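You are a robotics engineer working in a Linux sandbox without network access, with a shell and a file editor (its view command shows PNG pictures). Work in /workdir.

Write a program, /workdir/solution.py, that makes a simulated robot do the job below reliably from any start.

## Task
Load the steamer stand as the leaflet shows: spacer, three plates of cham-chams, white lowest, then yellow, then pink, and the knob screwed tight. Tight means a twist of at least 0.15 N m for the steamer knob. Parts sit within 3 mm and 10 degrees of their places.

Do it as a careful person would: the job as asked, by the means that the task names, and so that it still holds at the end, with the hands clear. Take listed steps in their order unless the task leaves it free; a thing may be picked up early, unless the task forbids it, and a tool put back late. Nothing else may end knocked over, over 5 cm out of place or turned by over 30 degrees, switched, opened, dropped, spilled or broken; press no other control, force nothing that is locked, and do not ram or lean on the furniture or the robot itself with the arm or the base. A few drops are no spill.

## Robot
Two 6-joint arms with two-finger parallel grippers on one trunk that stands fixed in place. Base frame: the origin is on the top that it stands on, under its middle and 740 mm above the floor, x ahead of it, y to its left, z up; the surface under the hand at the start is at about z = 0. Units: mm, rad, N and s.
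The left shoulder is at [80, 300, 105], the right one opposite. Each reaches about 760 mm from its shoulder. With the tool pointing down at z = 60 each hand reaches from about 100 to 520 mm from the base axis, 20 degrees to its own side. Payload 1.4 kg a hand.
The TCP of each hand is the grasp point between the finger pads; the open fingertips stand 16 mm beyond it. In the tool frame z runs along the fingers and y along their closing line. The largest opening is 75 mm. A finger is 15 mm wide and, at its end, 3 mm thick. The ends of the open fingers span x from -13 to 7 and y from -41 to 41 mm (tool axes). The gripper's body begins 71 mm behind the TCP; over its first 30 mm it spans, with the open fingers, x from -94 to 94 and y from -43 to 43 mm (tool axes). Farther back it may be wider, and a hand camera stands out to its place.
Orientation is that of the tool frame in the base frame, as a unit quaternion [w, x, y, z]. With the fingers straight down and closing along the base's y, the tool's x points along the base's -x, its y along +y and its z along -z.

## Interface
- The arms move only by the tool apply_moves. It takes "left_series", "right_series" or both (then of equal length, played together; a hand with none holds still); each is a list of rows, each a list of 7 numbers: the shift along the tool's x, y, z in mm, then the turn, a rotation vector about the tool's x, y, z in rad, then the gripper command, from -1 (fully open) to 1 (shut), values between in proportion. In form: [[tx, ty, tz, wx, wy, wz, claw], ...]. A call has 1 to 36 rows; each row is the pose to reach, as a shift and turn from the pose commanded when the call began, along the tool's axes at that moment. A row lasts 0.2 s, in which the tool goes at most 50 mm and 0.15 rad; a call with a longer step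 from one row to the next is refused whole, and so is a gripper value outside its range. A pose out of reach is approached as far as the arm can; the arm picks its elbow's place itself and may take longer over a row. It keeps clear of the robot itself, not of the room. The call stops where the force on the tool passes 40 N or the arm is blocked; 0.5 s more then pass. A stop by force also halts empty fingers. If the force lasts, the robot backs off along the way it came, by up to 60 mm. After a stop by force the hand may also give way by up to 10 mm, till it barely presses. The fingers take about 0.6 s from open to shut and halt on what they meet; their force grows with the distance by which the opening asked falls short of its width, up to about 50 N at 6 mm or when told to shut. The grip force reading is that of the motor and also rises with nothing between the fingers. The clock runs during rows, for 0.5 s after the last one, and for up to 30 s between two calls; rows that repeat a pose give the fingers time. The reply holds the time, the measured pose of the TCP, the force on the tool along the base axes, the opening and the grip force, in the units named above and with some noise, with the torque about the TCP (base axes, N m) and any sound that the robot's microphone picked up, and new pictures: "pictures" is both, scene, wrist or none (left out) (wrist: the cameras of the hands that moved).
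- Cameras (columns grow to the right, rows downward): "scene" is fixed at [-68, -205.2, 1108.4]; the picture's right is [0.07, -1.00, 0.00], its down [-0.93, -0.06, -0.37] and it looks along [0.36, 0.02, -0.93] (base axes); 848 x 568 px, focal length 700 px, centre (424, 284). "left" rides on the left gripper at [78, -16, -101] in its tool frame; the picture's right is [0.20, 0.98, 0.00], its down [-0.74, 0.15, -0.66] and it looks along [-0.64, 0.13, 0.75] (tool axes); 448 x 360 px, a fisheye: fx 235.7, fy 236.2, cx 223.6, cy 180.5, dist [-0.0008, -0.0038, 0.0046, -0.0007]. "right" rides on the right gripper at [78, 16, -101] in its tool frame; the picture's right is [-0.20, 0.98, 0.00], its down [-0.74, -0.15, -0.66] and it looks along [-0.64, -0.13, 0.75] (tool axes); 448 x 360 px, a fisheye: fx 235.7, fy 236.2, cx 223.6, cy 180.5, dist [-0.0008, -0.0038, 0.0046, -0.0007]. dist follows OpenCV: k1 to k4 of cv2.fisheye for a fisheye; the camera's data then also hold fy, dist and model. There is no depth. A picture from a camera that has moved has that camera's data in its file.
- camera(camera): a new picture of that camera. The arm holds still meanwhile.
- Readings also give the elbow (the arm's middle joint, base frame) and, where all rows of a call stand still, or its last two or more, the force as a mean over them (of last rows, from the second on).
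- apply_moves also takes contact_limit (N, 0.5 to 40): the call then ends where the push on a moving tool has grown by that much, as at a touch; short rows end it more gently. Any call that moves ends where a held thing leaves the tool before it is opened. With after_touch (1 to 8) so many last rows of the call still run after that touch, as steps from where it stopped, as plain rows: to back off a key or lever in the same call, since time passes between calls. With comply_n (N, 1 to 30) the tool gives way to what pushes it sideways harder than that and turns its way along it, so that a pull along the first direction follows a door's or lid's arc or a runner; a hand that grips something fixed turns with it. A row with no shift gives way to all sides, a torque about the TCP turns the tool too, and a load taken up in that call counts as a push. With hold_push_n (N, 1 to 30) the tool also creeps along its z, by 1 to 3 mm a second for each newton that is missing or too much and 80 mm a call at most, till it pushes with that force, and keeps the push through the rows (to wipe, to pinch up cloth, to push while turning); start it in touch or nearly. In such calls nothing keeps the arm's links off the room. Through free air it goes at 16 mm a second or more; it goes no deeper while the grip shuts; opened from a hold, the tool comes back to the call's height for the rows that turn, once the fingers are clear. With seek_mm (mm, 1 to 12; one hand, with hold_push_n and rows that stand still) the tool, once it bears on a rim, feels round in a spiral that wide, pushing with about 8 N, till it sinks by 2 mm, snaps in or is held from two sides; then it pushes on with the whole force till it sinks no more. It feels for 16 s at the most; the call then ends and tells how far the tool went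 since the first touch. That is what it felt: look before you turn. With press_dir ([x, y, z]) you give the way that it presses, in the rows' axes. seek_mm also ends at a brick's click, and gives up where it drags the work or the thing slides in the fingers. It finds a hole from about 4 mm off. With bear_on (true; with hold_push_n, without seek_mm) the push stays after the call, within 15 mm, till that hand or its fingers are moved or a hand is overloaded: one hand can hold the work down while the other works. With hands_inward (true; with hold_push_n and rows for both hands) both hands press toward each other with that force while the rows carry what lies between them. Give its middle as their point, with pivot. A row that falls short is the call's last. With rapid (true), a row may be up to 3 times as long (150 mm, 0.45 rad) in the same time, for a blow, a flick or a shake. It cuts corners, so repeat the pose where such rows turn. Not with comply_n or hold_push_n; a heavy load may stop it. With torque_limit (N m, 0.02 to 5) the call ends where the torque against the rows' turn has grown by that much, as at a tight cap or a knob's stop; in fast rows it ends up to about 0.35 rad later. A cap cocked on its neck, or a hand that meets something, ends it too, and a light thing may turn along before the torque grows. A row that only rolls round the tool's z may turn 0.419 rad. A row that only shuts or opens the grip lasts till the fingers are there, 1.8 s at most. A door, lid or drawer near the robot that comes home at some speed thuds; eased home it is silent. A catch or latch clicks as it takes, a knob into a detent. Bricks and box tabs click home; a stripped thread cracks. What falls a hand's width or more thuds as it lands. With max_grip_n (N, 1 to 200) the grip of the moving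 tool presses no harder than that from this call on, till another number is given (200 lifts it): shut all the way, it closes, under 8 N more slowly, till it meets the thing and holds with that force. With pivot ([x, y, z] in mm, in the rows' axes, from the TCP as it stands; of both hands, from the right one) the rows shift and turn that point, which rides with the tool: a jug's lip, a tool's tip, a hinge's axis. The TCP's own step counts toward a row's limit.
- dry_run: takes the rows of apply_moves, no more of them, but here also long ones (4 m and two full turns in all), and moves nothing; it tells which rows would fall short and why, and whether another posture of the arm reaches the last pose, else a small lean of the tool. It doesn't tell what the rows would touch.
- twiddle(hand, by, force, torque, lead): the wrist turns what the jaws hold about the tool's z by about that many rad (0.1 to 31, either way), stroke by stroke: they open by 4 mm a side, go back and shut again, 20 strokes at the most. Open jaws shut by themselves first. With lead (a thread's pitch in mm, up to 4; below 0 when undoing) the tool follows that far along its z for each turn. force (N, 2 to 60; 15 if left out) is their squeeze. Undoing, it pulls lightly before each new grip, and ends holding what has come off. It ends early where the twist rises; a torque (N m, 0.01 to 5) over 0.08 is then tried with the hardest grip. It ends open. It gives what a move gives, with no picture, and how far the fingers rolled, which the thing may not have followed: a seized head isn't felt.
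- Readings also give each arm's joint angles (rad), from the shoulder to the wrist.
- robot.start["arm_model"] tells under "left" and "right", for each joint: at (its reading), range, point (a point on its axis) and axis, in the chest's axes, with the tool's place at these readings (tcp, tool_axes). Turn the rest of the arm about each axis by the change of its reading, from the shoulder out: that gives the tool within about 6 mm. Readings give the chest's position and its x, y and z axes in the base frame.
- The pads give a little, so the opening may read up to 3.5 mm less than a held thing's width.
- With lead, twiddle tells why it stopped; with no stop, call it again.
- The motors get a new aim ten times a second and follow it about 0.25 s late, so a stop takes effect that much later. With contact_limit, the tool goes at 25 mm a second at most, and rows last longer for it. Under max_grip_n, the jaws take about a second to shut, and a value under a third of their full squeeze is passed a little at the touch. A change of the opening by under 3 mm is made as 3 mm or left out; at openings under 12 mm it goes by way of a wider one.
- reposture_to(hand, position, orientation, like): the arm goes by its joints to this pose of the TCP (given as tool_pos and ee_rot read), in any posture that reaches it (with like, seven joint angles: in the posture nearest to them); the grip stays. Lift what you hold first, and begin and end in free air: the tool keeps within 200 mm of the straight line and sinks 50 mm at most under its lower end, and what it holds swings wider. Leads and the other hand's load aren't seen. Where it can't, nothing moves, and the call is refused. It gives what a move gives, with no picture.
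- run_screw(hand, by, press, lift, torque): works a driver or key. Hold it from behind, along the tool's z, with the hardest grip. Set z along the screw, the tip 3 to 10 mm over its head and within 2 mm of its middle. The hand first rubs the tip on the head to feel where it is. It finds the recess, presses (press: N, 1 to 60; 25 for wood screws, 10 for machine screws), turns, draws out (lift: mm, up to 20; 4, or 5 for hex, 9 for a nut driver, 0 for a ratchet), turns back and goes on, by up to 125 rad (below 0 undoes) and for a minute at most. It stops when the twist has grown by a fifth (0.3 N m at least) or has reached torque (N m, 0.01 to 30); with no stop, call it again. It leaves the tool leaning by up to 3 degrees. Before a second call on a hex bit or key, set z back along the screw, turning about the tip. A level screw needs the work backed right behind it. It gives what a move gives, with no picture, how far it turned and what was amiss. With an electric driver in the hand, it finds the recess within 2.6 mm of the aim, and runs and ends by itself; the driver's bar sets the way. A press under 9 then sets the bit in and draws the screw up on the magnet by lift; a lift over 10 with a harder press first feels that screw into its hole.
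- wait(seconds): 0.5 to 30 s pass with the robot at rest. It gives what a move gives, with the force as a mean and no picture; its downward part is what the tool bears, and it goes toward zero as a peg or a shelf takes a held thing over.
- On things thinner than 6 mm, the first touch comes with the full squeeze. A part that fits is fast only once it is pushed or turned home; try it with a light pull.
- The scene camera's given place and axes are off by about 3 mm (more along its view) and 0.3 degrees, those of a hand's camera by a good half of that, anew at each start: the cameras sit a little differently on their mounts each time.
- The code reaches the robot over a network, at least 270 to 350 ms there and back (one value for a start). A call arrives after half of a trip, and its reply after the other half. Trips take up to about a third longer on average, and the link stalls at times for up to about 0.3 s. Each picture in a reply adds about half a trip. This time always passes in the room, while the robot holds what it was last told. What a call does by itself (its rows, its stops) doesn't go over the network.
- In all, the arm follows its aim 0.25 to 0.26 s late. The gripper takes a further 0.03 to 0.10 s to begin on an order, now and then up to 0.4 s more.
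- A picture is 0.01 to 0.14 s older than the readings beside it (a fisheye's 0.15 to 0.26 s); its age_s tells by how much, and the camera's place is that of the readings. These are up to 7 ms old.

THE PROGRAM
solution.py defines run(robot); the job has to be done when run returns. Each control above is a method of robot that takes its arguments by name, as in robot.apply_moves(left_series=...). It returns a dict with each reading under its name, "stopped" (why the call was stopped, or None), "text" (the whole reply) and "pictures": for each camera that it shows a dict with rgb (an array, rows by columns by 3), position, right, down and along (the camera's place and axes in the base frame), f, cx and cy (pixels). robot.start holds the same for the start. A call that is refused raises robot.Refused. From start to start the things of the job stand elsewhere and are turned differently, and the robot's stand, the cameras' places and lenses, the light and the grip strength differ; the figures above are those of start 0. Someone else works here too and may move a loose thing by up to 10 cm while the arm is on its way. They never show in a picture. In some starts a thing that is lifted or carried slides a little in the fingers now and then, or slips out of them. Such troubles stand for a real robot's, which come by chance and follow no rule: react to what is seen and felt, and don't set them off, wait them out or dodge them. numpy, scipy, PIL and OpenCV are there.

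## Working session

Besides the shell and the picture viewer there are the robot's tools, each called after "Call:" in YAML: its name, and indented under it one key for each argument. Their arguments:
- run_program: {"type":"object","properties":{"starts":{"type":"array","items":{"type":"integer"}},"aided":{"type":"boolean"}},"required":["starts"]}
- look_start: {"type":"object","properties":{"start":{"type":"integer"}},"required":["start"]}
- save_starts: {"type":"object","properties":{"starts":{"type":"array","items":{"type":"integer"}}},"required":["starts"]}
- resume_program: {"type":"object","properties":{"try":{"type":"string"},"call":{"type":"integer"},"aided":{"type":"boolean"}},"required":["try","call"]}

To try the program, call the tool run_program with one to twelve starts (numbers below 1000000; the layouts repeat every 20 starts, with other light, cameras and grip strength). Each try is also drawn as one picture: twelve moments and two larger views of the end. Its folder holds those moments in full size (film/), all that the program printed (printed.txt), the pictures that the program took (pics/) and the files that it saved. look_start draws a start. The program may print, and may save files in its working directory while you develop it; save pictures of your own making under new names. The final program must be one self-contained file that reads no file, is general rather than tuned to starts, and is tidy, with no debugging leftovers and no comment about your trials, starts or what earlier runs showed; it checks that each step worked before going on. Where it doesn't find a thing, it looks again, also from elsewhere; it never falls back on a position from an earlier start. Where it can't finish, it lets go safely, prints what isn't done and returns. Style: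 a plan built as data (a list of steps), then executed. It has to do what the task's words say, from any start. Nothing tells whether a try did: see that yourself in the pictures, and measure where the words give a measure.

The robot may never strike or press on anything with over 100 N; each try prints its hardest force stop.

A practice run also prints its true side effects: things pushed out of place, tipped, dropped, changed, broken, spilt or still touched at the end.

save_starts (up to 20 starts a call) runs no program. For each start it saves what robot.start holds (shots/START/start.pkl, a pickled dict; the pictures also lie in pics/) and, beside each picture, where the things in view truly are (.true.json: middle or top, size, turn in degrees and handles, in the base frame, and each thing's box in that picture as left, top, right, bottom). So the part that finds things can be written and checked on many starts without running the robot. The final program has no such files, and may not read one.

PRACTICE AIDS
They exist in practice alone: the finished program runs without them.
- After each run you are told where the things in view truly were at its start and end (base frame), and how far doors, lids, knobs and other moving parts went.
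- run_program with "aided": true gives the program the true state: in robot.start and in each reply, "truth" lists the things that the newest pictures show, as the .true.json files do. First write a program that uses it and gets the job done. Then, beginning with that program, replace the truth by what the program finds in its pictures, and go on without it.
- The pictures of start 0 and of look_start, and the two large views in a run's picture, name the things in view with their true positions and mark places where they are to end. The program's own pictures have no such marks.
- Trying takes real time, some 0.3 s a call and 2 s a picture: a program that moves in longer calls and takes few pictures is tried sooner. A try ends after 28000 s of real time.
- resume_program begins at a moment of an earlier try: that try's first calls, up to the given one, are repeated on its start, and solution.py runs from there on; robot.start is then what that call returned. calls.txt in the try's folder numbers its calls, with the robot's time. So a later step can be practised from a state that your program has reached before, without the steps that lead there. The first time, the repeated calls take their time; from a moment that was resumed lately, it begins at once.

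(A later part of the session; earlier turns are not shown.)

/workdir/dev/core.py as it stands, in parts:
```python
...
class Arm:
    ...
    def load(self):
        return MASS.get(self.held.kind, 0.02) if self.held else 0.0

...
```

```bash
cd /workdir/dev; cat src/e_parts.py src/g_choose.py
```

```text
# ---------------------------------------------------------------- each kind of thing in a picture

DOTS = fourfold(grid(45.85 + 7.98 * np.arange(-2, 3), (-4.5, 4.5), [POCKET_FLOOR]))
BASE_FACE = (58.1, 8.0)
QUARTER_TURNS = rad(np.arange(-45, 45, 0.5))


def square(half, height, count, share):
    """Points along the middle `share` of a square's sides, and the way out from each."""
    return (fourfold(grid([half], np.linspace(-half, half, count) * share, [height])),
            fourfold(np.tile([1.0, 0, 0], (count, 1))))


def seek_disc(view, T, radius, height, doubt):
    """T shifted by up to `doubt` so that a disc lies on something that stands out from the green table."""
    steps = np.arange(-doubt, doubt + 1, 3)
    shifts = grid(steps, steps, np.arange(-2, 3) * doubt / 5)
    X, outward = circle(radius, height, 60)
    X, outward = carry(T, X), outward @ T[:3, :3].T
    normal = view.across(X, np.cross(T[:3, 2], outward), outward)[1]
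    uv = view.project(X + shifts[:, None])
    seen = view.shows(uv)
    step = np.clip(view.pick(view.green, uv + 2.5 * normal) - view.pick(view.green, uv - 2.5 * normal), -0.15, 0.15)
    return shifted(T, shifts[((step * seen).sum(1) / (seen.sum(1) + 10)).argmax()])


def disc_edge(view, T, radius, height, width):
    image, least = (view.logs[..., 2], 0.03) if width > 3 else (view.soft[..., 2], 2)
    return level_edge(view, T, circle(radius, height, 120), image, width, -1, least, 1)


def bore_edge(view, T, height, width):
    return level_edge(view, T, square(BORE_HALF, height, 5, 0.6), view.soft[..., 1], width, 1, 6)


def plate_rim(view, T, width):
    return {"rim": disc_edge(view, T, PLATE_RIM, PLATE_TOP, max(width, 2.5))}


def plate_features(view, T, width):
    found, depth = view.spots(view.project(carry(T, DOTS)), min(width, 2))
    keep = depth > 0.008
    dots = np.repeat(DOTS[keep], 2, 0), np.tile(np.eye(2), (keep.sum(), 1)), np.repeat(found[keep], 2, 0), 0
    return plate_rim(view, T, width) | {"dots": dots}


def plate_turned(view, T):
    """T turned about its axis so that the rows of steam holes fall on dark specks."""
    turns = T @ upright((0, 0, 0), QUARTER_TURNS)
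    uv = view.project(carry(turns, DOTS))[:, None] + grid(*[range(-3, 4)] * 2)[:, None]
    return turns[(np.clip(view.pick(view.specks, uv), -0.05, 0.04) * view.shows(uv)).mean(2).max(1).argmax()]


def fit_plate(view, T, stray):
    """The fit tells the plate's turn only where its steam holes show."""
    if stray[0] > 3:
        T = seek_disc(view, T, PLATE_RIM, PLATE_TOP, stray[0])
    rim = Fit(T, plate_rim, view, (7, 4, 2.5), np.r_[stray[:5], 0.01])
    if rim.met["rim"] < 30:
        return None
    fit = Fit(plate_turned(view, rim.T), plate_features, view, (2, 1.5, 1.25), np.r_[stray[:5], 10])
    return fit if fit.met["rim"] >= 30 and fit.met["dots"] >= 20 else rim.turn_unknown()


def rod_line(view, T, width):
    """Features for the axis of the rod above the spacer: the best pair of edges, whichever way it is turned."""
    side = np.cross(T[:3, 2], unit((view.at - T[:3, 3]) * (1, 1, 0)))
    share, offsets = np.linspace(0, 1, 36), np.arange(-width - 7, width + 7.01, 0.125)
    X = np.interp(share, (0, 1), (BASE_TOP + SPACER_HEIGHT + 8, ROD_TOP - 3))[:, None] * UP
    uv = view.project(carry(T, X)[:, None] + offsets[:, None] * side)
    seen = view.shows(uv).all(1)
    strip = ndimage.uniform_filter1d(view.pick(view.logs, uv), 3, axis=0)
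    slope = norm(np.gradient(ndimage.gaussian_filter1d(strip, 2, axis=1), axis=1), axis=2) * 8
    slope = np.sqrt(slope + 0.01) * seen[:, None]
    ends = grid(*[np.arange(-width, width + 0.01, 0.25)] * 2)
    shifts = ends[:, :1] * (1 - share) + ends[:, 1:] * share
    index = np.round((shifts + width) * 8).astype(int)[..., None] + np.arange(113)
    profile, halves = slope[np.arange(len(X))[:, None], index].mean(1), np.arange(32, 46)
    score = np.minimum(profile[:, 56 - halves], profile[:, 56 + halves]).max(1) + 0.5 * (
        profile[:, 56 - halves] + profile[:, 56 + halves]).max(1)
    best = score.argmax()
    plain = seen.mean() > 0.5 and np.abs(ends[best]).max() < width and score[best] > 2.6 * np.median(slope[seen]) * seen.mean()
    keep = np.flatnonzero(seen & plain)[::3]
    uv, normal = view.across(carry(T, X[keep]) + shifts[best, keep, None] * side, T[:3, 2], side)
    return X[keep], normal, uv, 0


def stand_base(view, T, width):
    return {"rim": disc_edge(view, T, *BASE_FACE, width)}


def stand_features(view, T, width):
    return stand_base(view, T, 2.5) | {"rod": rod_line(view, T, width)}


def fit_stand(view, T, stray):
    """The stand without plates."""
    if stray[0] > 3:
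        T = seek_disc(view, T, *BASE_FACE, stray[0])
    stray = np.r_[stray[:5], 0.01]
    rim = Fit(T, stand_base, view, (7, 4, 2.5), stray, swell=0.5)
    if rim.met["rim"] < 40:
        return None
    fit = Fit(rim.T, stand_features, view, (7, 2), stray, swell=0.5)
    return fit.turn_unknown() if fit.met["rim"] >= 40 else None


def spacer_features(view, T, width):
    top = level_edge(view, T, circle(SLEEVE_RADIUS, SPACER_HEIGHT, 28), view.soft, width, 0, 4, 1)
    return {"top": top, "bore": bore_edge(view, T, SPACER_HEIGHT, width),
            "side": silhouette(view, T, CLOUDS["spacer"], 24, view.logs, width, 0, 0.04)}


def fit_spacer(view, T, stray):
    """First the black square of its bore is sought, at every turn."""
    steps = np.arange(-8, 8.1, 1) * min(stray[0], 10) / 8
    tries = shifted(T @ upright((0, 0, 0), QUARTER_TURNS[::15, None]), grid(steps, steps, [0])).reshape(-1, 4, 4)
    inner, outer = (view.pick(view.logs[..., 1], view.project(carry(tries, square(half, SPACER_HEIGHT, 4, share)[0])))
                    for half, share in ((2.8, 0.9), (5.8, 0.75)))
    fit = Fit(tries[(outer - inner).mean(1).argmax()], spacer_features, view, (2, 1.5, 1.5), np.r_[stray[:5], 0.3])
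    return fit if fit.met["bore"] >= 10 and fit.met["top"] >= 11 else None


def knob_features(view, T, width):
    features = {}
    for part, other, count in (("knob", "neck", 40), ("neck", "knob", 24)):
        X, normal, found, _ = silhouette(view, T, CLOUDS[part], count, view.tints, width, 0, 0.03)
        _, uv, outward = outline(view, T, CLOUDS[other], 30)
        keep = ((view.project(carry(T, X))[:, None] - uv) * outward).sum(2).max(1) > 1
        features[part] = X[keep], normal[keep], found[keep], 1
    return features


def fit_knob(view, T, stray):
    T = seek_outline(view, T, "knob", stray[0], [0], view.green)
    fit = Fit(T, knob_features, view, (3, 2, 1.5), np.r_[stray[:5], 0.01], swell=0.5)
    return fit.turn_unknown() if fit.met["knob"] + fit.met["neck"] >= 16 else None


def seek_outline(view, T, kind, doubt, turns, image):
    """T shifted by up to `doubt` and turned so that `image` rises outward all round the thing."""
    if doubt <= 3:
        return T
    steps = np.linspace(-doubt, doubt, 2 * int(doubt / 2.5) + 1)
    shifts, tries = grid(steps, steps, [0]), []
    for turn in turns:
        turned_T = T @ upright((0, 0, 0), turn)
        X, _, normal = outline(view, turned_T, CLOUDS[kind], 28)
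        uv = view.project(carry(turned_T, X) + shifts[:, None])
        step = view.pick(image, uv + 2 * normal) - view.pick(image, uv - 2 * normal)
        score = (np.tanh(step / 0.4) * view.shows(uv)).sum(1)
        tries.append((score.max(), shifted(turned_T, shifts[score.argmax()])))
    return max(tries, key=lambda scored: scored[0])[1]


def sweet_features(view, T, width):
    return {"outline": silhouette(view, T, CLOUDS["sweet"], 48, view.soft[..., 0], width, -1, 3)}


def fit_sweet(view, T, stray):
    turns = rad(np.arange(-90, 90, 15)) if stray[5] > 0.5 else [0]
    T = seek_outline(view, T, "sweet", stray[0], turns, -view.logs[..., 0])
    fit = Fit(T, sweet_features, view, (3, 2, 1.5), stray)
    return fit if fit.met["outline"] >= 26 else None


def inner_colour(view, T, kind):
    """The median log colour within a thing's outline."""
    cloud = CLOUDS[kind]
    uv = view.project(carry(T, cloud.mean(0) + 0.7 * (cloud[::3] - cloud.mean(0))))
    return np.median(view.pick(view.logs, uv), axis=0)


def sweet_colour(view, T):
    red, green, blue = inner_colour(view, T, "sweet")
    return "yellow" if green - blue > 0.25 else "pink" if red - green > 0.04 else "white"


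def board_features(view, T, width):
    X, outward = square(BOARD_HALF, BOARD_TOP, 20, 0.92)
    X[:, 2] *= ((carry(inverse(T), view.at) - X) * outward).sum(1) < 0
    return {"edge": level_edge(view, T, (X, outward), view.green, width, 1, 0.04)}


def fit_board(view, T, stray):
    fit = Fit(T, board_features, view, (6, 3, 2), stray)
    return fit if fit.met["edge"] >= 28 else None


FITS = {"plate": fit_plate, "stand": fit_stand, "spacer": fit_spacer, "knob": fit_knob, "sweet": fit_sweet,
        "board": fit_board}


# ---------------------------------------------------------------- choosing how to stand and how to hold

GRIP_HEIGHT = {"spacer": 21.0, "plate": 33.0, "knob": 29.0}
GRIP_WIDTH = {"spacer": 18.0, "plate": 18.0, "knob": 32.0, "sweet": 24.0}
RISE = 45.0


def bearing(arm, point):
    return math.atan2(point[1] - FOOT[arm.side][1], point[0] - FOOT[arm.side][0])


def vantages(arm, point, distances, beyond, skip=()):
    """Clear poses from which the camera has `point` in line with a spot `beyond` the TCP, and their joints."""
    heading, tilt, distance = grid(rad(np.arange(-105, 106, 15)), rad(np.arange(-10, 61, 10)), distances).T
    axes, eye = hand_axes(heading + bearing(arm, point), tilt), arm.eye[:3, 3]
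    sight = (axes @ unit(beyond * UP - eye)) * distance[:, None]
    T = pose(point - sight - axes @ eye, axes)
    q = arm.reach(T)
    good = (arm.leeway(q) > 0.02) & (arm.travel_clearance(q) > TRAVEL_GAP + 2)
    good &= arm.room.clearance(point - sight[:, None] * np.linspace(0.25, 0.9, 20)[:, None], 0, (*skip, arm.held)) > 6
    return T[good], q[good], unit(sight[good])


def round_grasps(thing):
    """Tool poses in the frame of an upright round part, and what each costs."""
    heading, tilt = grid(rad(np.arange(0, 360, 7.5)), rad([15, 20, 25, 30, 35, 40, 45, 50])).T
    return pose(GRIP_HEIGHT[thing.kind] * UP, hand_axes(heading, tilt)), np.abs(tilt - rad(30)) * 4


def sweet_grasps(lengthwise=False):
    """Tool poses in the frame of a cham-cham that lies flat; the fingertips end a little below its middle."""
    heading, tilt, bank = grid(np.array([0, math.pi]) + QUARTER * lengthwise, rad(np.arange(-32, 49, 8)),
                               rad([-24, -16, -8, 0, 8, 16, 24]) * (0.4 if lengthwise else 1)).T
    sideways = 3.0 * np.sin(2 * np.clip(tilt, -0.6, 0.6))
    depth = 5.5 - 7 * np.abs(np.sin(bank))
    on_pad = np.c_[sideways, 0 * tilt, 16 - (depth - np.abs(np.sin(tilt)) * (7 - np.abs(sideways))) / np.cos(tilt)]
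    on_pad[:, 2] = np.minimum(on_pad[:, 2], 13)
    axes = hand_axes(heading, tilt, bank)
    return pose(-(axes @ on_pad[..., None])[..., 0], axes), 2.5 * tilt**2 + 14 * bank**2


def effort(arm, T, opening, skip=(), cargo=None, rise=RISE):
    """What it costs to come straight down to each pose; infinite where that can't be done."""
    cost = np.zeros(len(T))
    for lift in (0, rise, rise / 2):
        alive = np.flatnonzero(np.isfinite(cost))
        q = arm.reach(shifted(T[alive], lift * UP))
        free, leeway = arm.clearance(q, opening, skip, -3, cargo if lift else None), arm.leeway(q)
        cost[alive] += np.where((free > 0.5) & (leeway > 0.015),
                                np.maximum(7 - free, 0)**2 / 20 + np.maximum(0.12 - leeway, 0) * 8, np.inf)
    return cost
```

```bash
cd /workdir/dev; cat build.py dbg.py off.py vm.py t28.py
```

```text
import glob,sys
parts=[f for f in sorted(glob.glob('/workdir/dev/src/*.py')) if not(len(sys.argv)>1 and f.endswith('z_run.py'))]
src=''.join(open(f).read() for f in parts)
open('/workdir/dev/core.py','w').write(src)
open('/workdir/solution.py','w').write(src+''.join('\n'+open('/workdir/dev/'+f).read() for f in sys.argv[1:]))
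import pickle,time
np.set_printoptions(suppress=True,precision=2,linewidth=200)
VIEWS=[]
def keep(v,tag,**kw):
    a=v.arm; VIEWS.append(dict(tag=tag,pic=v.lens,side=a.side,state=v.state,opening=a.opening,errors=a.errors.copy(),told_eye=a.told_eye,truth=a.reply.get('truth'),
        held=a.held and (a.held.kind,a.held.colour,a.hold),things=[(t.kind,t.colour,t.T.copy(),t.fitted) for t in a.room.things],**kw)); return v
def dump(): pickle.dump(VIEWS,open('views.pkl','wb'))
def extra(r): return [x for x in r['text'].split('\n') if not x.startswith(('left_','right_','chest','time','left joints','right joints','truth','pictures'))]
def say(a,tag,T=None):
    r=a.reply; print('%-10s'%tag,'t%.0f'%r['time'],'at',a.T[:3,3],'' if T is None else difference(a.T,T)*[1,1,1,57,57,57],'F',r.get(a.side+'_mean force',r[a.side+'_wrist_force']),'Tz',r[a.side+'_ft_torque'][2],'op',a.opening,r[a.side+'_gripper_force'],*extra(r))
KIND={'steamer stand':('stand',84),'spacer sleeve':('spacer',12),'steamer plate':('plate',20),'steamer knob':('knob',16)}
def from_truth(t):
    k,h=KIND.get(t['name'],('sweet',0)); return Thing(k,upright(np.array(t['centre'])-h*UP,rad(t['yaw'])),t['name'].split()[0] if k=='sweet' else None)
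def truth(a,name,near=None):
    return [(t['centre'],t['yaw'],t.get('tilt')) for t in a.reply.get('truth',[]) if name in t['name'] and (near is None or gap(t['centre'],near)<70)]
# offline helpers: rebuild views from a views.pkl
exec(open('/workdir/dev/core.py').read()); exec(open('/workdir/dev/dbg.py').read())
class FakeArm(Arm):
    def __init__(s,r,errors=None):
        s.side=r['side']; s.errors=(r['errors'] if errors is None else errors).copy(); s.told_eye=r['told_eye']; s.opening=r['opening']; s._state=r['state']; s.held=None
    @property
    def state(s): return s._state
def load(run,final=True):
    V=pickle.load(open('/workdir/runs/%s/views.pkl'%run,'rb')); E={r['side']:r['errors'] for r in V}; out=[]
    for r in V:
        v=View(r['pic'],FakeArm(r,E[r['side']] if final else None) if r['side'] else None); v.rec=r; v.tag=r['tag']; out.append(v)
    return out
def crop(v,uv,h=32,k=6,g=.8,marks=(),label=''):
    x,y=np.round(uv).astype(int); im=cv2.copyMakeBorder(v.lens['rgb'],h+200,h+200,h+200,h+200,0)[y+200:y+200+2*h,x+200:x+200+2*h]
    im=cv2.resize((255*(im/255.)**g).astype('uint8'),None,fx=k,fy=k,interpolation=cv2.INTER_CUBIC)[...,::-1].copy()
    for P,c in marks:
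        for p in P: cv2.circle(im,tuple(np.round((p-(x-h,y-h)+.5)*k*8).astype(int)),10,c,-1,cv2.LINE_AA,3)
    im=im[::-1,::-1].copy(); cv2.putText(im,label,(3,14),0,.45,(0,255,255),1); return im
def sheet(ims,cols,name='a'):
    ims=[cv2.resize(i,ims[0].shape[1::-1]) for i in ims]
    while len(ims)%cols: ims.append(0*ims[0])
    cv2.imwrite('/workdir/dev/v/%s.png'%name,np.vstack([np.hstack(ims[i:i+cols]) for i in range(0,len(ims),cols)]))
import pickle,sys,numpy as np,cv2
# usage: vm.py run idx,idx,... cols scale gamma [crop x0,y0,x1,y1]
V=pickle.load(open(sys.argv[1]+'/views.pkl','rb'))
sel=sys.argv[2].split(',')
idx=[int(s) for s in sel] if sel[0].isdigit() else [i for i,v in enumerate(V) if any(v['tag'].startswith(s) for s in sel)]
cols=int(sys.argv[3]); k=float(sys.argv[4]); g=float(sys.argv[5]) if len(sys.argv)>5 else 1
ims=[]
for i in idx[:24]:
    im=V[i]['pic']['rgb']
    if len(sys.argv)>6: x0,y0,x1,y1=map(int,sys.argv[6].split(',')); im=im[y0:y1,x0:x1]
    im=(255*(im/255.)**g).astype('uint8'); im=cv2.resize(im,None,fx=k,fy=k,interpolation=cv2.INTER_CUBIC)[...,::-1].copy()
    cv2.putText(im,'%d %s'%(i,V[i]['tag']),(4,14),0,.5,(0,255,255),1); ims.append(im)
while len(ims)%cols: ims.append(0*ims[0])
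cv2.imwrite('/workdir/dev/v/a.png',np.vstack([np.hstack(ims[i:i+cols]) for i in range(0,len(ims),cols)]))
exec(open('/workdir/dev/off.py').read())
import time
V=load('009_start5'); W=load('013_start5'); ims=[]
FE={'spacer':spacer_features,'knob':knob_features,'sweet':sweet_features}
def show(v,kind,T,stray,lab=''):
    t0=time.time(); f=FITS[kind](v,T,stray); dt=time.time()-t0
    if not f: ims.append(crop(v,v.project(T[:3,3]+12*UP),28,4,.6,label=lab+' none')); return
    F=FE[kind](v,f.T,1.5); X,n,uv=(np.vstack([F[k][i] for k in F]) for i in range(3))
    print(lab,kind,f.at,round(math.degrees(yaw_of(f.T))),f.met,round(f.swell,2),'%.2fs'%dt)
    ims.append(crop(v,v.project(f.at+12*UP),28 if norm(v.at-f.at)>150 else 56,4 if norm(v.at-f.at)>150 else 2,.6,marks=[(v.project(carry(f.T,X)),(0,0,255)),(uv,(255,255,0))],label=lab))
for i in (0,1,2,3,4,6,8): show(V[i],'spacer',upright([341,188,0]),loose(8,.5,.02),str(i))
for i in (9,10,11,12): show(V[i],'spacer',V[i].tool@V[i].rec['held'][2],loose(2,2,.1),str(i))
for i in (6,7,10,12,14,15,22): show(V[i],'knob',upright([473,135,0]),loose(8,.5,.02),str(i))
for i in (0,1): show(W[i],'knob',upright([473,135,0]),loose(8,.5,.02),'w%d'%i)
for i in (2,3,4,5): show(W[i],'knob',W[i].tool@W[i].rec['held'][2],loose(2,2,.1),'w%d'%i)
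sheet(ims,8)
for i in (5,6,7,8,9,10,12,13,14,15):
    f=fit_stand(V[i],upright([362,64,0]),loose(9,9,.03)); print(i,f and (f.at,np.degrees(f.T[:2,2]),f.met))
```

```bash
cd /workdir/dev; cat x0.py x1.py x5.py; cat t16.py
```

```text
class X:
  def __init__(s,robot):
    s.robot=robot; room=s.room=Room(); s.L=Arm(robot,'left',room); s.R=Arm(robot,'right',room); room.arms=[s.L,s.R]; s.cal=Calibration(room.arms)
    room.things=[from_truth(t) for t in robot.start['truth'] if t['name'] in KIND or 'cham' in t['name']]
    s.stand=room.one('stand'); room.left_wall=s.stand.at[1]+560
    xs=room.CORNER[0]+np.arange(200)*5.; ys=room.CORNER[1]+np.arange(420)*5.
    room.heights[:]=np.clip((xs[:,None]-535)*2.5,0,260)*(ys<s.stand.at[1]+10)
    for t in room.all('plate')+[s.stand]: t.mark=Landmark(t.T,0); t.true=t.T.copy()
    s.off=np.zeros(3)
  def see(s,a,tag,doubt=9):
    v=keep(a.look(),tag); room=s.room
    for t in a.reply.get('truth',[]):
        if t['name']=='steamer knob' and not room.one('knob'): room.things.append(from_truth(t))
    for t in room.all('plate')+[s.stand]:
        if t.fitted or t is a.held or (t is s.stand and any(p.fitted for p in room.all('plate'))): continue
        if norm(v.at-t.at)>420 or v.shows(v.project(carry(t.T,circle(70,8,30)[0]))).mean()<.5: continue
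        f=(fit_plate if t.kind=='plate' else fit_stand)(v,t.T,doubt)
        if f: s.cal.add(v,t.mark,f.T,f.spread)
    s.cal.solve(); v.update()
    for t in room.things:
        if t.mark: t.T=t.mark.T
    return v
  def tour(s,a,point,dist,beyond,n,tag,doubt=9,skip=(),ok=lambda d:d[:,2]<-.6):
    T,q,d=vantages(a,point,dist,beyond,skip); k=ok(d); T,q,d=T[k],q[k],d[k]; seen=[]
    for i in range(n):
        j=(norm((q-a.q)*JOINT_REACH,axis=1).argmin() if not seen else np.min([norm(d-d[j],axis=1)+.1*norm(q-q[j],axis=1) for j in seen],0).argmax()); seen.append(j)
        a.travel(T[j]); s.see(a,tag,doubt)
  def pick(s,a,t,yaw=None,tilt=None,squeeze=30):
    G,c=round_grasps(t); w=GRIP_WIDTH[t.kind]+16
    if tilt is not None: c=c+20*np.abs(np.arccos(-G[:,2,2])-rad(tilt))
    c=c+effort(a,t.T@G,w,[t]); best=np.full(len(G),np.inf)
    for k in range(4): best=np.minimum(best,effort(a,upright([*s.stand.at[:2],150],s.yaw+k*QUARTER)@G,w,[t,s.stand],rise=32))
    g=G[(c+best).argmin()]; T=t.T@g
    a.grip(w); a.travel(shifted(T,RISE*UP)); s.see(a,'pre_'+t.kind); T=t.T@g
    a.slide(shifted(T,8*UP)); a.settle(shifted(T,8*UP),1); a.slide(T,4); a.settle(T,1)
    a.grip(0,squeeze,6); say(a,'grip '+t.kind,T); a.held,a.hold=t,inverse(a.T)@t.T; t.mark=None
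    a.slide(shifted(T,RISE*UP)); v=keep(a.look(),'held_'+t.kind); say(a,'lifted')
    if t.kind=='plate':
        f=fit_plate(v,v.tool@a.hold,3)
        if f: print('in hand',difference(f.T,v.tool@a.hold)*[1,1,1,57,57,57],f.met); a.hold=inverse(v.tool)@f.T
  def thread(s,a,seat,dyaw=0,dxy=(0,0,0)):
    t=a.held; H=inverse(a.hold); C=np.array([upright(np.r_[s.stand.at[:2],150]+dxy,s.yaw+rad(dyaw)+k*QUARTER)@H for k in range(4)])
    T=C[effort(a,C,a.opening,[t,s.stand],rise=32).argmin()]; at=lambda z:shifted(T,(z-150)*UP)
    zs=np.arange(150,seat-1,-2.); free=a.clearance(a.reach(np.array([at(z) for z in zs])),a.opening+8,[x for x in s.room.things if x is not s.stand]); low=zs[np.argmax(np.r_[free<-1,True])-1]
    a.travel(at(188)); keep(a.look(),'over_'+t.kind); a.slide(at(171),4); a.settle(at(171),.4); say(a,'over',at(171)); keep(a.look(),'tip_'+t.kind); z0=171
    for z in (163,154,146,low):
        a.slide(at(z),2 if z>140 else 6,start=at(z0)); z0=z; say(a,'z%d'%z,at(z))
        if a.T[2,3]-at(z)[2,3]>4: keep(a.look(),'stuck'); print('STUCK'); return False
    keep(a.look(),'low_'+t.kind); a.grip(a.opening+14,200,3); say(a,'open'); t.T=upright([*s.stand.at[:2],seat],s.yaw); t.fitted=True; a.held=None
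    a.slide(at(150)); a.grip(75); keep(a.look(),'after_'+t.kind); return True
  def resync(s,a,tag,n=2):
    s.tour(a,s.stand.at+UP*max([20]+[t.at[2]+20 for t in s.room.things if t.fitted]),[200,240],40,n,tag,skip=[t for t in s.room.things if t.fitted]+[s.stand],ok=lambda d:d[:,2]<-.55)
    tr=truth(a,'stand'); print('truth',tr,truth(a,'spacer',s.stand.at),truth(a,'plate',s.stand.at),truth(a,'knob',s.stand.at))
    if tr:
        s.yaw=rad(tr[0][1])
        if gap(tr[0][0],s.stand.true[:3,3])>1.5:
            d=(np.array(tr[0][0])-s.stand.true[:3,3])*[1,1,0]; s.stand.true[:3,3]+=d; s.stand.T=shifted(s.stand.T,d); s.stand.mark=Landmark(s.stand.T,0)
  def begin(s):
    L=s.L; room=s.room
    for a in (s.L,s.R): p=a.T[:3,3]; a.slide(pose([p[0],p[1],215],hand_axes(bearing(a,p),rad(30))),15)
    s.R.travel(pose([280,-400,230],hand_axes(rad(-25),rad(35))))
    P=sorted(room.all('plate'),key=lambda t:gap(t.at,FOOT['left']))
    s.tour(L,P[0].at,[220,260],70,2,'plate',30); s.tour(L,P[1].at,[200,260],70,3,'plate',15)
    s.tour(L,s.stand.at+110*UP,[150,180,210],60,3,'rod',skip=[s.stand],ok=lambda d:d[:,2]<-.3)
    off=np.mean([t.at-t.true[:3,3] for t in (P[0],P[1],s.stand)],0); print('off',off,[t.at-t.true[:3,3] for t in (P[0],P[1],s.stand)])
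    for t in room.things:
        if not t.mark: t.T=shifted(t.T,off)
    s.yaw=yaw_of(s.stand.true); s.off=off; return P
class X:
  def __init__(s,robot):
    s.robot=robot; room=s.room=Room(); s.L=Arm(robot,'left',room); s.R=Arm(robot,'right',room); room.arms=[s.L,s.R]; s.cal=Calibration(room.arms)
    room.things=[from_truth(t) for t in robot.start['truth'] if t['name'] in KIND or 'cham' in t['name']]
    s.stand=room.one('stand'); room.left_wall=s.stand.at[1]+560
    xs=room.CORNER[0]+np.arange(200)*5.; ys=room.CORNER[1]+np.arange(420)*5.
    room.heights[:]=np.clip((xs[:,None]-535)*2.5,0,260)*(ys<s.stand.at[1]+10)
    for t in room.all('plate')+[s.stand]: t.mark=Landmark(t.T,0); t.true=t.T.copy()
    s.off=np.zeros(3)
  def see(s,a,tag,doubt=9):
    v=keep(a.look(),tag); room=s.room
    for t in a.reply.get('truth',[]):
        if t['name']=='steamer knob' and not room.one('knob'): room.things.append(from_truth(t))
    for t in room.all('plate')+[s.stand]:
        if t.fitted or t is a.held or (t is s.stand and any(p.fitted for p in room.all('plate'))): continue
        if norm(v.at-t.at)>420 or v.shows(v.project(carry(t.T,circle(70,8,30)[0]))).mean()<.5: continue
        f=(fit_plate if t.kind=='plate' else fit_stand)(v,t.T,doubt)
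        if f: s.cal.add(v,t.mark,f.T,f.spread)
    s.cal.solve(); v.update()
    for t in room.things:
        if t.mark: t.T=t.mark.T
    return v
  def tour(s,a,point,dist,beyond,n,tag,doubt=9,skip=(),ok=lambda d:d[:,2]<-.6):
    T,q,d=vantages(a,point,dist,beyond,skip); k=ok(d); T,q,d=T[k],q[k],d[k]; seen=[]
    for i in range(n):
        j=(norm((q-a.q)*JOINT_REACH,axis=1).argmin() if not seen else np.min([norm(d-d[j],axis=1)+.1*norm(q-q[j],axis=1) for j in seen],0).argmax()); seen.append(j)
        a.travel(T[j]); s.see(a,tag,doubt)
  def pick(s,a,t,yaw=None,tilt=None,squeeze=30):
    G,c=round_grasps(t); w=GRIP_WIDTH[t.kind]+16
    if tilt is not None: c=c+20*np.abs(np.arccos(-G[:,2,2])-rad(tilt))
    c=c+effort(a,t.T@G,w,[t]); best=np.full(len(G),np.inf)
    for k in range(4): best=np.minimum(best,effort(a,upright([*s.stand.at[:2],150],s.yaw+k*QUARTER)@G,w,[t,s.stand],rise=32))
    g=G[(c+best).argmin()]; T=t.T@g
    a.grip(w); a.travel(shifted(T,RISE*UP)); s.see(a,'pre_'+t.kind); T=t.T@g
    a.slide(shifted(T,8*UP)); a.settle(shifted(T,8*UP),1); a.slide(T,4); a.settle(T,1)
    a.grip(0,squeeze,6); say(a,'grip '+t.kind,T); a.held,a.hold=t,inverse(a.T)@t.T; t.mark=None
    a.slide(shifted(T,RISE*UP)); v=keep(a.look(),'held_'+t.kind); say(a,'lifted')
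    if t.kind=='plate':
        f=fit_plate(v,v.tool@a.hold,3)
        if f: print('in hand',difference(f.T,v.tool@a.hold)*[1,1,1,57,57,57],f.met); a.hold=inverse(v.tool)@f.T
  def thread(s,a,seat,dyaw=0,dxy=(0,0,0)):
    t=a.held; H=inverse(a.hold); C=np.array([upright(np.r_[s.stand.at[:2],150]+dxy,s.yaw+rad(dyaw)+k*QUARTER)@H for k in range(4)])
    T=C[effort(a,C,a.opening,[t,s.stand],rise=32).argmin()]; at=lambda z:shifted(T,(z-150)*UP)
    zs=np.arange(150,seat-1,-2.); free=a.clearance(a.reach(np.array([at(z) for z in zs])),a.opening+8,[x for x in s.room.things if x is not s.stand]); low=zs[np.argmax(np.r_[free<-1,True])-1]
    a.travel(at(188)); keep(a.look(),'over_'+t.kind); a.slide(at(171),4); a.settle(at(171),.4); say(a,'over',at(171)); keep(a.look(),'tip_'+t.kind); z0=171
    for z in (163,154,146,low):
        a.slide(at(z),2 if z>140 else 6,start=at(z0)); z0=z; say(a,'z%d'%z,at(z))
        if a.T[2,3]-at(z)[2,3]>4: keep(a.look(),'stuck'); print('STUCK'); return False
    keep(a.look(),'low_'+t.kind); a.grip(a.opening+14,200,3); say(a,'open'); t.T=upright([*s.stand.at[:2],seat],s.yaw); t.fitted=True; a.held=None
    a.slide(at(150)); a.grip(75); keep(a.look(),'after_'+t.kind); return True
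  def resync(s,a,tag,n=2):
    s.tour(a,s.stand.at+UP*max([20]+[t.at[2]+20 for t in s.room.things if t.fitted]),[200,240],40,n,tag,skip=[t for t in s.room.things if t.fitted]+[s.stand],ok=lambda d:d[:,2]<-.55)
    tr=truth(a,'stand'); print('truth',tr,truth(a,'spacer',s.stand.at),truth(a,'plate',s.stand.at),truth(a,'knob',s.stand.at))
    if tr:
        s.yaw=rad(tr[0][1])
        if gap(tr[0][0],s.stand.true[:3,3])>1.5:
            d=(np.array(tr[0][0])-s.stand.true[:3,3])*[1,1,0]; s.stand.true[:3,3]+=d; s.stand.T=shifted(s.stand.T,d); s.stand.mark=Landmark(s.stand.T,0)
  def begin(s):
    L=s.L; room=s.room
    for a in (s.L,s.R): p=a.T[:3,3]; a.slide(pose([p[0],p[1],215],hand_axes(bearing(a,p),rad(30))),15)
    s.R.travel(pose([280,-400,230],hand_axes(rad(-25),rad(35))))
    P=sorted(room.all('plate'),key=lambda t:gap(t.at,FOOT['left']))
    s.tour(L,P[0].at,[220,260],70,2,'plate',30); s.tour(L,P[1].at,[200,260],70,3,'plate',15)
    s.tour(L,s.stand.at+110*UP,[150,180,210],60,3,'rod',skip=[s.stand],ok=lambda d:d[:,2]<-.3)
    off=np.mean([t.at-t.true[:3,3] for t in (P[0],P[1],s.stand)],0); print('off',off,[t.at-t.true[:3,3] for t in (P[0],P[1],s.stand)])
    for t in room.things:
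        if not t.mark: t.T=shifted(t.T,off)
    s.yaw=yaw_of(s.stand.true); s.off=off; return P
def run(robot):
  s=X(robot); L=s.L
  try:
    P=s.begin()
    s.pick(L,s.room.one('spacer'))
    if not s.thread(L,12): return
    s.resync(L,'spacer_on')
    for k,p in enumerate(P):
        s.pick(L,p,squeeze=200)
        if not s.thread(L,36+40*k): return
        s.resync(L,'plate_on')
    print('knob',s.room.one('knob') and s.room.one('knob').at)
  finally: dump()
def restore(robot,run,start,idx=-1):
    rec=pickle.load(open('/workdir/runs/%s/views.pkl'%run,'rb'))[idx]; S=pickle.load(open('/workdir/shots/%d/start.pkl'%start,'rb'))
    class Rb: pass
    r=Rb(); r.start=dict(S); r.start['truth']=[dict(name='steamer stand',centre=[359,69,84],yaw=-86)]
    s=X(r); s.robot=robot
    for a in (s.L,s.R): a.robot=robot; a.note(robot.start); a.aim=a.read; a.swing=a.motors[0]
    s.L.errors=rec['errors'].copy(); s.room.things=[]
    for k,c,T,f in rec['things']: t=Thing(k,T,c); t.fitted=f; s.room.things.append(t)
    s.stand=s.room.one('stand'); return s
def stroke(a,axis,tilt,h0,h1,z,**kw):
    n=int(abs(h1-h0)/.11)+2
    return a.send(a.reach(pose([*axis[:2],z],hand_axes(h0+(h1-h0)*eased(n),tilt))),**kw)
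KP=np.array([80,80,80,10,10,10.])
def pressed(a,T,F):
    q=a.reach(T); tool,p,ax=chain(a.foot,q)
    return q-(np.cross(ax,(tool[...,None,:3,3]-p)/1000)[...,2]*np.asarray(F)[...,None])/KP
def run(robot):
  s=restore(robot,'009_start5',5); L=s.L; room=s.room
  def sync():
    r=robot.reposture_to(hand='left',position=L.reply['left_tool_pos'],orientation=L.reply['left_ee_rot']); L.aim=L.read; L.note(r)
  def tell(tag,T): say(L,tag,T); print('     M',L.reply['left_ft_torque'],L.reply['stopped'])
  try:
    L.grip(46,200,2); sync()
    ax=s.stand.at; b=bearing(L,ax); H=rad(50); tilt=rad(30); at=lambda z,h:pose([*ax[:2],z],hand_axes(b+h,tilt)); z=184; stops=0; F=20
    for i in range(6):
        h=wrap(yaw_of(L.T)+math.pi-b); stroke(L,ax,tilt,b+h,b+H,z); L.settle(at(z,H),1,2); L.grip(0,50,3)
        L.send(pressed(L,np.array([at(z,H)]*7),F*np.minimum(np.arange(1,8)/5,1))); tell('pressed',at(z,H))
        n=24; ok=L.send(pressed(L,np.array([at(z,h) for h in H-2*H*eased(n)]),F),torque_limit=.35); tell('stroke%d'%i,at(z,-H))
        if ok: L.send(pressed(L,np.array([at(z,-H)]*4),F*np.array([.75,.5,.25,0])))
        else: stops+=1; L.note(robot.wait(seconds=1)); tell('after',at(z,-H))
        L.grip(46,200,2)
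        if not ok: sync()
        keep(L.look(),'open'); print(truth(L,'knob'),truth(L,'plate')[:1])
        if stops==2: break
  finally: dump()
import json,glob,numpy as np,cv2
from PIL import Image
S=.42; ims=[]
for s in range(20):
    T={}
    for f in glob.glob(f'../shots/{s}/pics/*.true.json'):
        d=json.load(open(f)); d=d if isinstance(d,list) else d.get('things',d)
        for t in d: T[(t['name'],tuple(t['centre']))]=t
    im=np.full((330,470,3),(40,80,40),'uint8'); P=lambda x,y:(int(235-(y-100)*S*.8),int(290-x*S))
    P=lambda x,y:(int(250-(y-50)*S*.85),int(290-x*S*.85)); k=S*.85
    for y in (300,-300):
        cv2.circle(im,P(60,y),int(45*k),(0,0,0),-1)
        for r in (440,560): cv2.circle(im,P(60,y),int(r*k),(70,110,70),1)
    for (n,c),t in T.items():
        p=P(*c[:2])
        if 'stand' in n: cv2.circle(im,p,int(60*k),(255,60,60),2)
        elif 'plate' in n: cv2.circle(im,p,int(80*k),(200,200,220),1)
        elif 'spacer' in n: cv2.circle(im,p,4,(0,255,255),-1)
        elif 'knob' in n: cv2.circle(im,p,6,(0,0,0),-1)
        elif 'cham' in n:
            cv2.ellipse(im,p,(int(23*k),int(12*k)),-t['yaw']-90,0,360,{'w':(255,255,255),'y':(255,220,0),'p':(255,130,190)}[n[0]],-1)
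            if c[2]>16: cv2.circle(im,p,2,(0,0,0),-1)
    cv2.putText(im,str(s),(5,20),0,.7,(255,255,0),2); ims.append(cv2.copyMakeBorder(im[50:],1,1,1,1,0)); cv2.putText(ims[-1],str(s),(5,20),0,.7,(255,255,0),2)
Image.fromarray(np.vstack([np.hstack(ims[i:i+4]) for i in range(0,20,4)])).save('v/a.png')
```

View /workdir/start0/pics/000_scene.png

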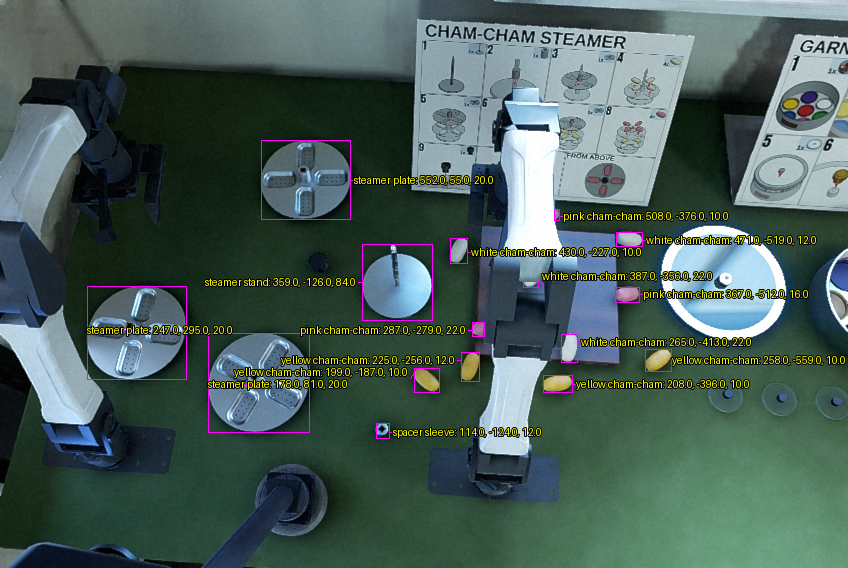

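```bash
cd /workdir/dev; python3 t16.py; cat src_bak1/e_parts.py | sed -n 1,200p | grep -n "def rod" -A48 | head -120
```

```text
66:def rod_scores(view, T, low, width):
67-    """How well the rod's edges show, for each turn of it and each sideways shift of its two ends."""
68-    toward = unit((view.at - T[:3, 3]) * (1, 1, 0))
69-    side = np.cross(T[:3, 2], toward)
70-    heights, offsets = np.linspace(low, ROD_TOP - 3, 40), np.arange(-width - 7, width + 7.01, 0.125)
71-    axis = carry(T, heights[:, None] * UP)
72-    uv = view.project(axis[:, None] + offsets[:, None] * side)
73-    strip = ndimage.uniform_filter1d(view.pick(view.logs, uv), 3, axis=0)
74-    slope = norm(np.gradient(ndimage.gaussian_filter1d(strip, 2, axis=1), axis=1), axis=2) * 8
75-    slope = np.sqrt(slope + 0.01) * view.shows(uv).all(1)[:, None]
76-    ends, turns = grid(*[np.arange(-width, width + 0.01, 0.25)] * 2), rad(np.arange(0, 90, 2.0))
77-    share = np.linspace(0, 1, len(heights))
78-    index = np.round((ends[:, :1] * (1 - share) + ends[:, 1:] * share + width) * 8).astype(int)
79-    profile = slope[np.arange(len(heights))[:, None], index[..., None] + np.arange(113)].mean(1)
80-    facing = turns + QUARTER / 2 - math.atan2(toward[1], toward[0])
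81-    corners = np.round(56 + 8 * 5.5 * np.sin(wrap(facing, QUARTER)[:, None] + (-QUARTER, 0, QUARTER))).astype(int)
82-    inner = np.minimum(np.abs(corners[:, 1:2] - corners[:, ::2]).min(1) / 16, 1)
83-    a, b, c = np.moveaxis(profile[:, corners], -1, 0)
84-    score = a + c + 0.7 * inner * (b - np.median(profile[:, 32:81], axis=1)[:, None])
85-    return score, turns, ends, axis[[0, -1]], side, view.shows(uv).all(1).mean()
86-
87-
88:def rod_line(view, T, low, width):
89-    """Features for the rod's axis from the height `low` up."""
90-    score, _, ends, axis, side, seen = rod_scores(view, T, low, width)
91-    best = ends[score.max(1).argmax()]
92-    count = 12 if seen > 0.5 and np.abs(best).max() < width else 0
93-    share = np.linspace(0, 1, count)[:, None]
94-    X = axis[0] + share * (axis[1] - axis[0])
95-    uv, normal = view.across(X + (best[0] + share * (best[1] - best[0])) * side, T[:3, 2], side)
96-    return carry(inverse(T), X), normal, uv, 0
97-
98-
99-def fit_stand(view, T, doubt):
100-    """The bare stand within about `doubt` mm of T."""
101-    steps = np.arange(-doubt, doubt + 1, 3)
102-    T = seek_disc(view, T, *BASE_FACE, grid(steps, steps, np.arange(-2, 3) * doubt / 5))
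103-
104-    def base(view, T, width):
105-        return {"rim": disc_edge(view, T, *BASE_FACE, width)}
106-
107-    def whole(view, T, width):
108-        return base(view, T, 2.5) | {"rod": rod_line(view, T, BASE_TOP + SPACER_HEIGHT + 8, width)}
109-
110-    rim = Fit(T, base, [view], (7, 4, 2.5), loose(20, 20, doubt / 400, 0.01), swell=0.5)
111-    if rim.met["rim"] < 45:
112-        return None
113-    fit = Fit(rim.T, whole, [view], (6, 2), loose(20, 20, 0.1, 0.01), swell=0.5)
114-    fit.spread[5, 5] = 100
115-    return fit if fit.met["rim"] >= 45 else None
```

View /workdir/dev/v/a.png

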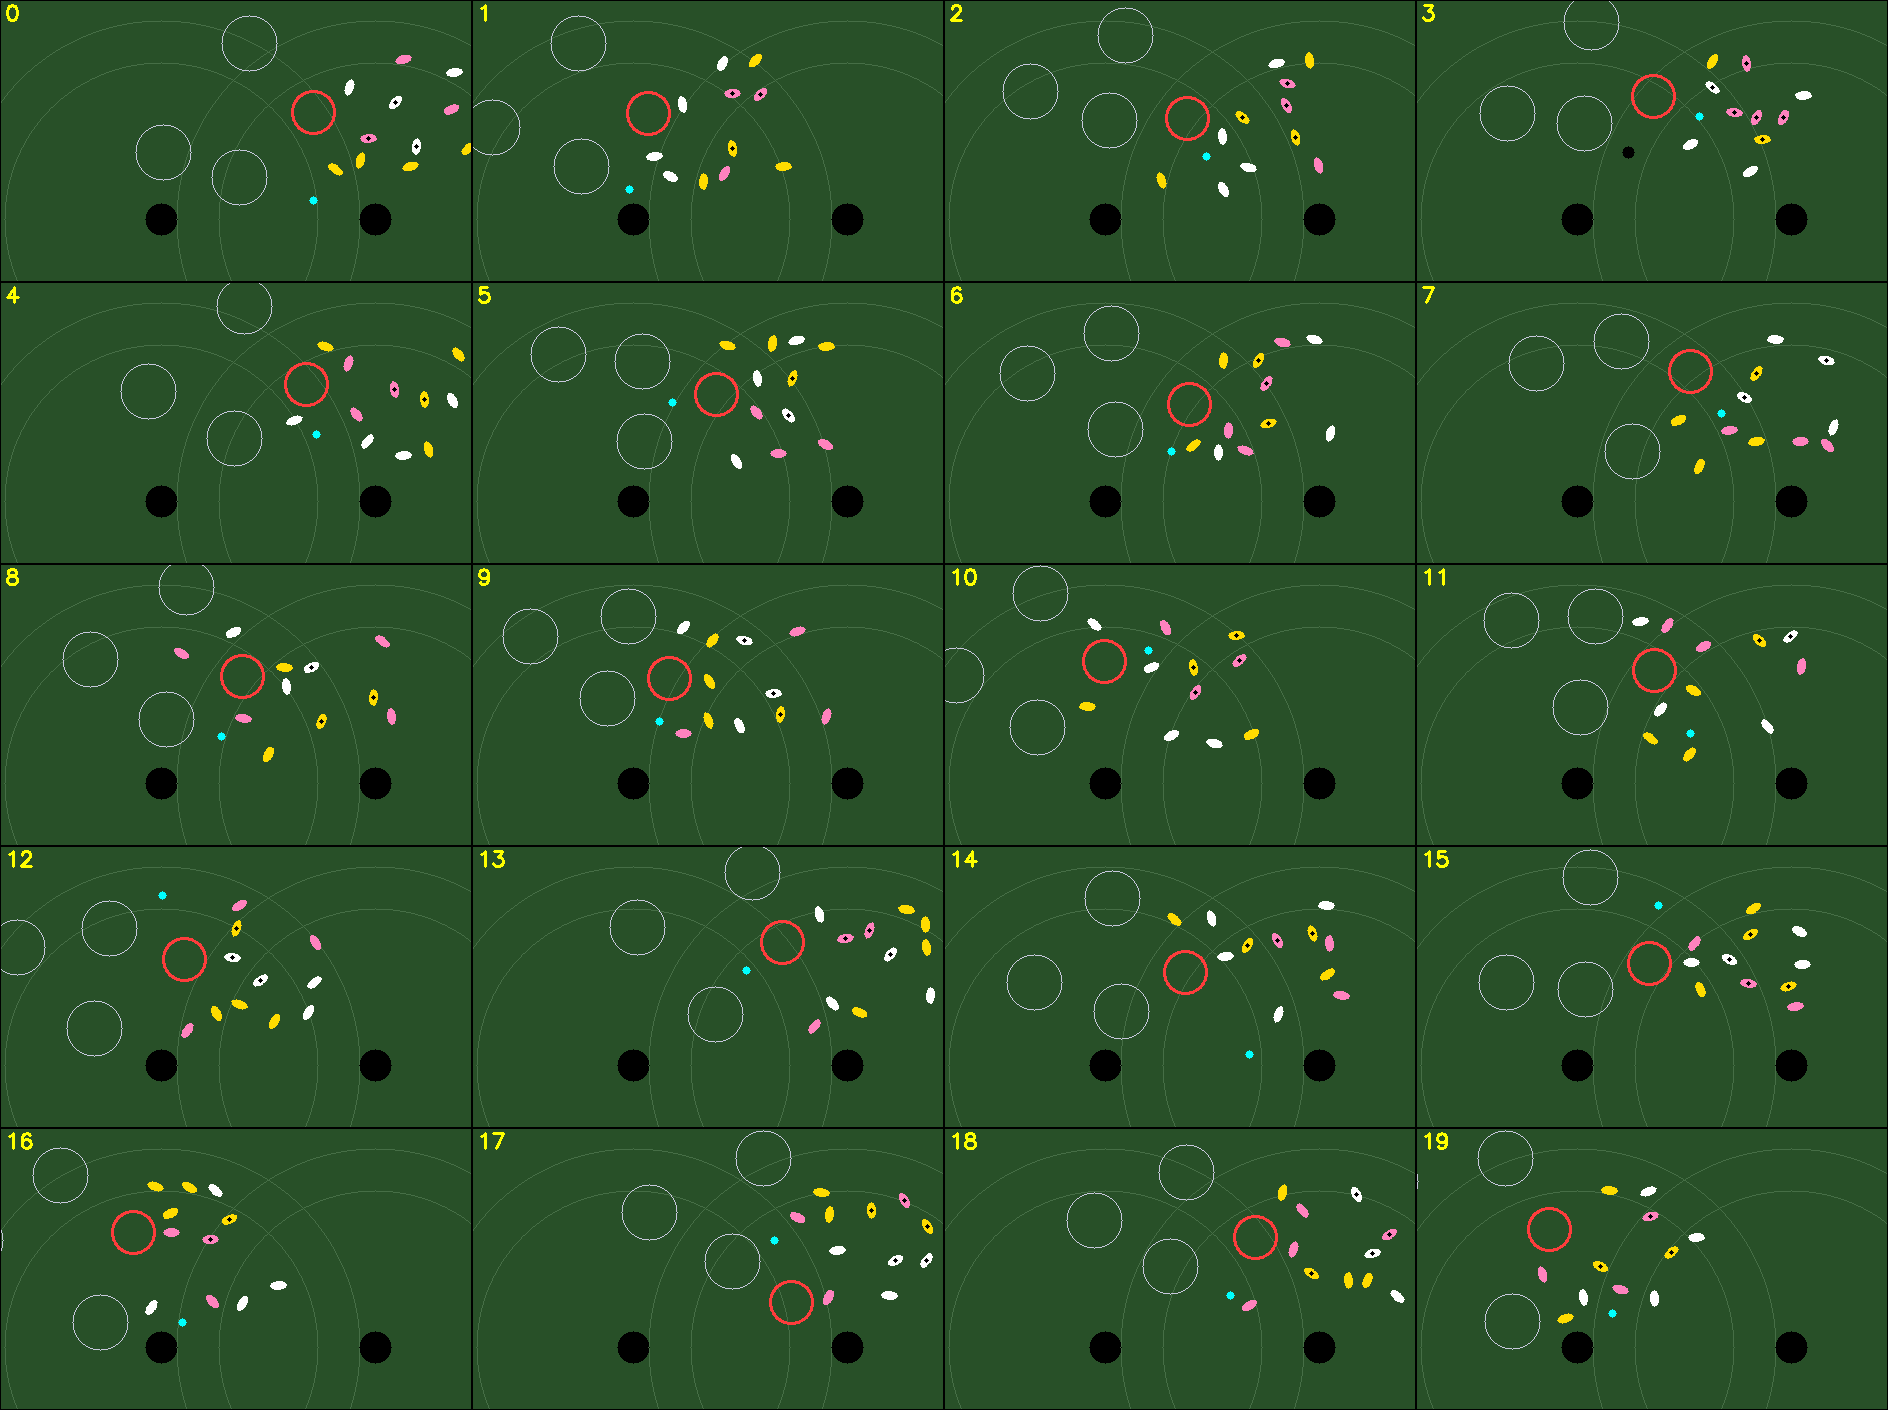

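```bash
cd /workdir/dev; cat > t29.py <<'E'
import json,glob,numpy as np,collections
C=collections.Counter(); ex=None
for s in range(20):
    T={}
    for f in glob.glob(f'../shots/{s}/pics/*.true.json'):
        d=json.load(open(f)); d=d if isinstance(d,list) else d.get('things',d)
        for t in d: T[(t['name'],tuple(t['centre']))]=t
    L=[t for t in T.values() if 'cham' in t['name']]
    print(s,[(int(t['centre'][2]),t.get('tilt'),t.get('size')) for t in L if t['centre'][2] not in (10,22) or t.get('tilt')])
    ex=L[0]
print(ex)
E
python3 t29.py
```

```text
0 [(10, 180, [46.0, 24.0, 20.0]), (12, 14, [46.0, 24.0, 20.0]), (12, 15, [46.0, 24.0, 20.0]), (16, 29, [46.0, 24.0, 20.0])]
1 [(15, 26, [46.0, 24.0, 20.0])]
2 []
3 [(12, 9, [46.0, 24.0, 20.0]), (17, 34, [46.0, 24.0, 20.0])]
4 [(14, 25, [46.0, 24.0, 20.0]), (12, 15, [46.0, 24.0, 20.0])]
5 [(12, 16, [46.0, 24.0, 20.0])]
6 [(10, 180, [46.0, 24.0, 20.0]), (12, 47, [46.0, 24.0, 20.0])]
7 [(12, 47, [46.0, 24.0, 20.0])]
8 [(12, 17, [46.0, 24.0, 20.0]), (10, 180, [46.0, 24.0, 20.0])]
9 [(12, 47, [46.0, 24.0, 20.0])]
10 []
11 [(16, 32, [46.0, 24.0, 20.0])]
12 [(12, 47, [46.0, 24.0, 20.0])]
13 [(12, 47, [46.0, 24.0, 20.0]), (10, 180, [46.0, 24.0, 20.0])]
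14 []
15 [(12, 47, [46.0, 24.0, 20.0]), (12, 47, [46.0, 24.0, 20.0])]
16 [(12, 47, [46.0, 24.0, 20.0])]
17 []
18 [(14, 24, [46.0, 24.0, 20.0]), (15, 28, [46.0, 24.0, 20.0])]
19 [(11, 14, [46.0, 24.0, 20.0]), (12, 90, [46.0, 24.0, 20.0])]
{'name': 'white cham-cham', 'centre': [496.0, 103.0, 11.0], 'size': [46.0, 24.0, 20.0], 'yaw': -70.0, 'tilt': 14, 'foot_top_z': [-1.0, 24.0], 'box': [34, 147, 65, 168]}
```

```bash
cd /workdir/dev; cat > t30.py <<'E'
import json,glob,numpy as np,cv2
ims=[]
for s in range(20):
    for f in glob.glob(f'../shots/{s}/pics/*.true.json'):
        d=json.load(open(f)); d=d if isinstance(d,list) else d.get('things',d)
        im=cv2.imread(f.replace('.true.json','.png'))
        for t in d:
            if 'cham' in t['name'] and t.get('tilt') and ('scene' in f or t['tilt']==47):
                x0,y0,x1,y1=t['box']; cx,cy=(x0+x1)//2,(y0+y1)//2
                c=cv2.copyMakeBorder(im,60,60,60,60,0)[cy+60-36:cy+60+36,cx+60-36:cx+60+36]
                c=cv2.resize(c,None,fx=2.5,fy=2.5,interpolation=cv2.INTER_CUBIC); cv2.putText(c,'%d z%d t%d %s'%(s,t['centre'][2],t['tilt'],f.split('_')[-1][0]),(2,12),0,.45,(0,255,255),1); ims.append(c)
while len(ims)%9: ims.append(0*ims[0])
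cv2.imwrite('v/a.png',np.vstack([np.hstack(ims[i:i+9]) for i in range(0,len(ims),9)]))
E
python3 t30.py
```

```text
Traceback (most recent call last):
  File "/workdir/dev/t30.py", line 9, in <module>
    x0,y0,x1,y1=t['box']; cx,cy=(x0+x1)//2,(y0+y1)//2
                ~^^^^^^^
KeyError: 'box'
```

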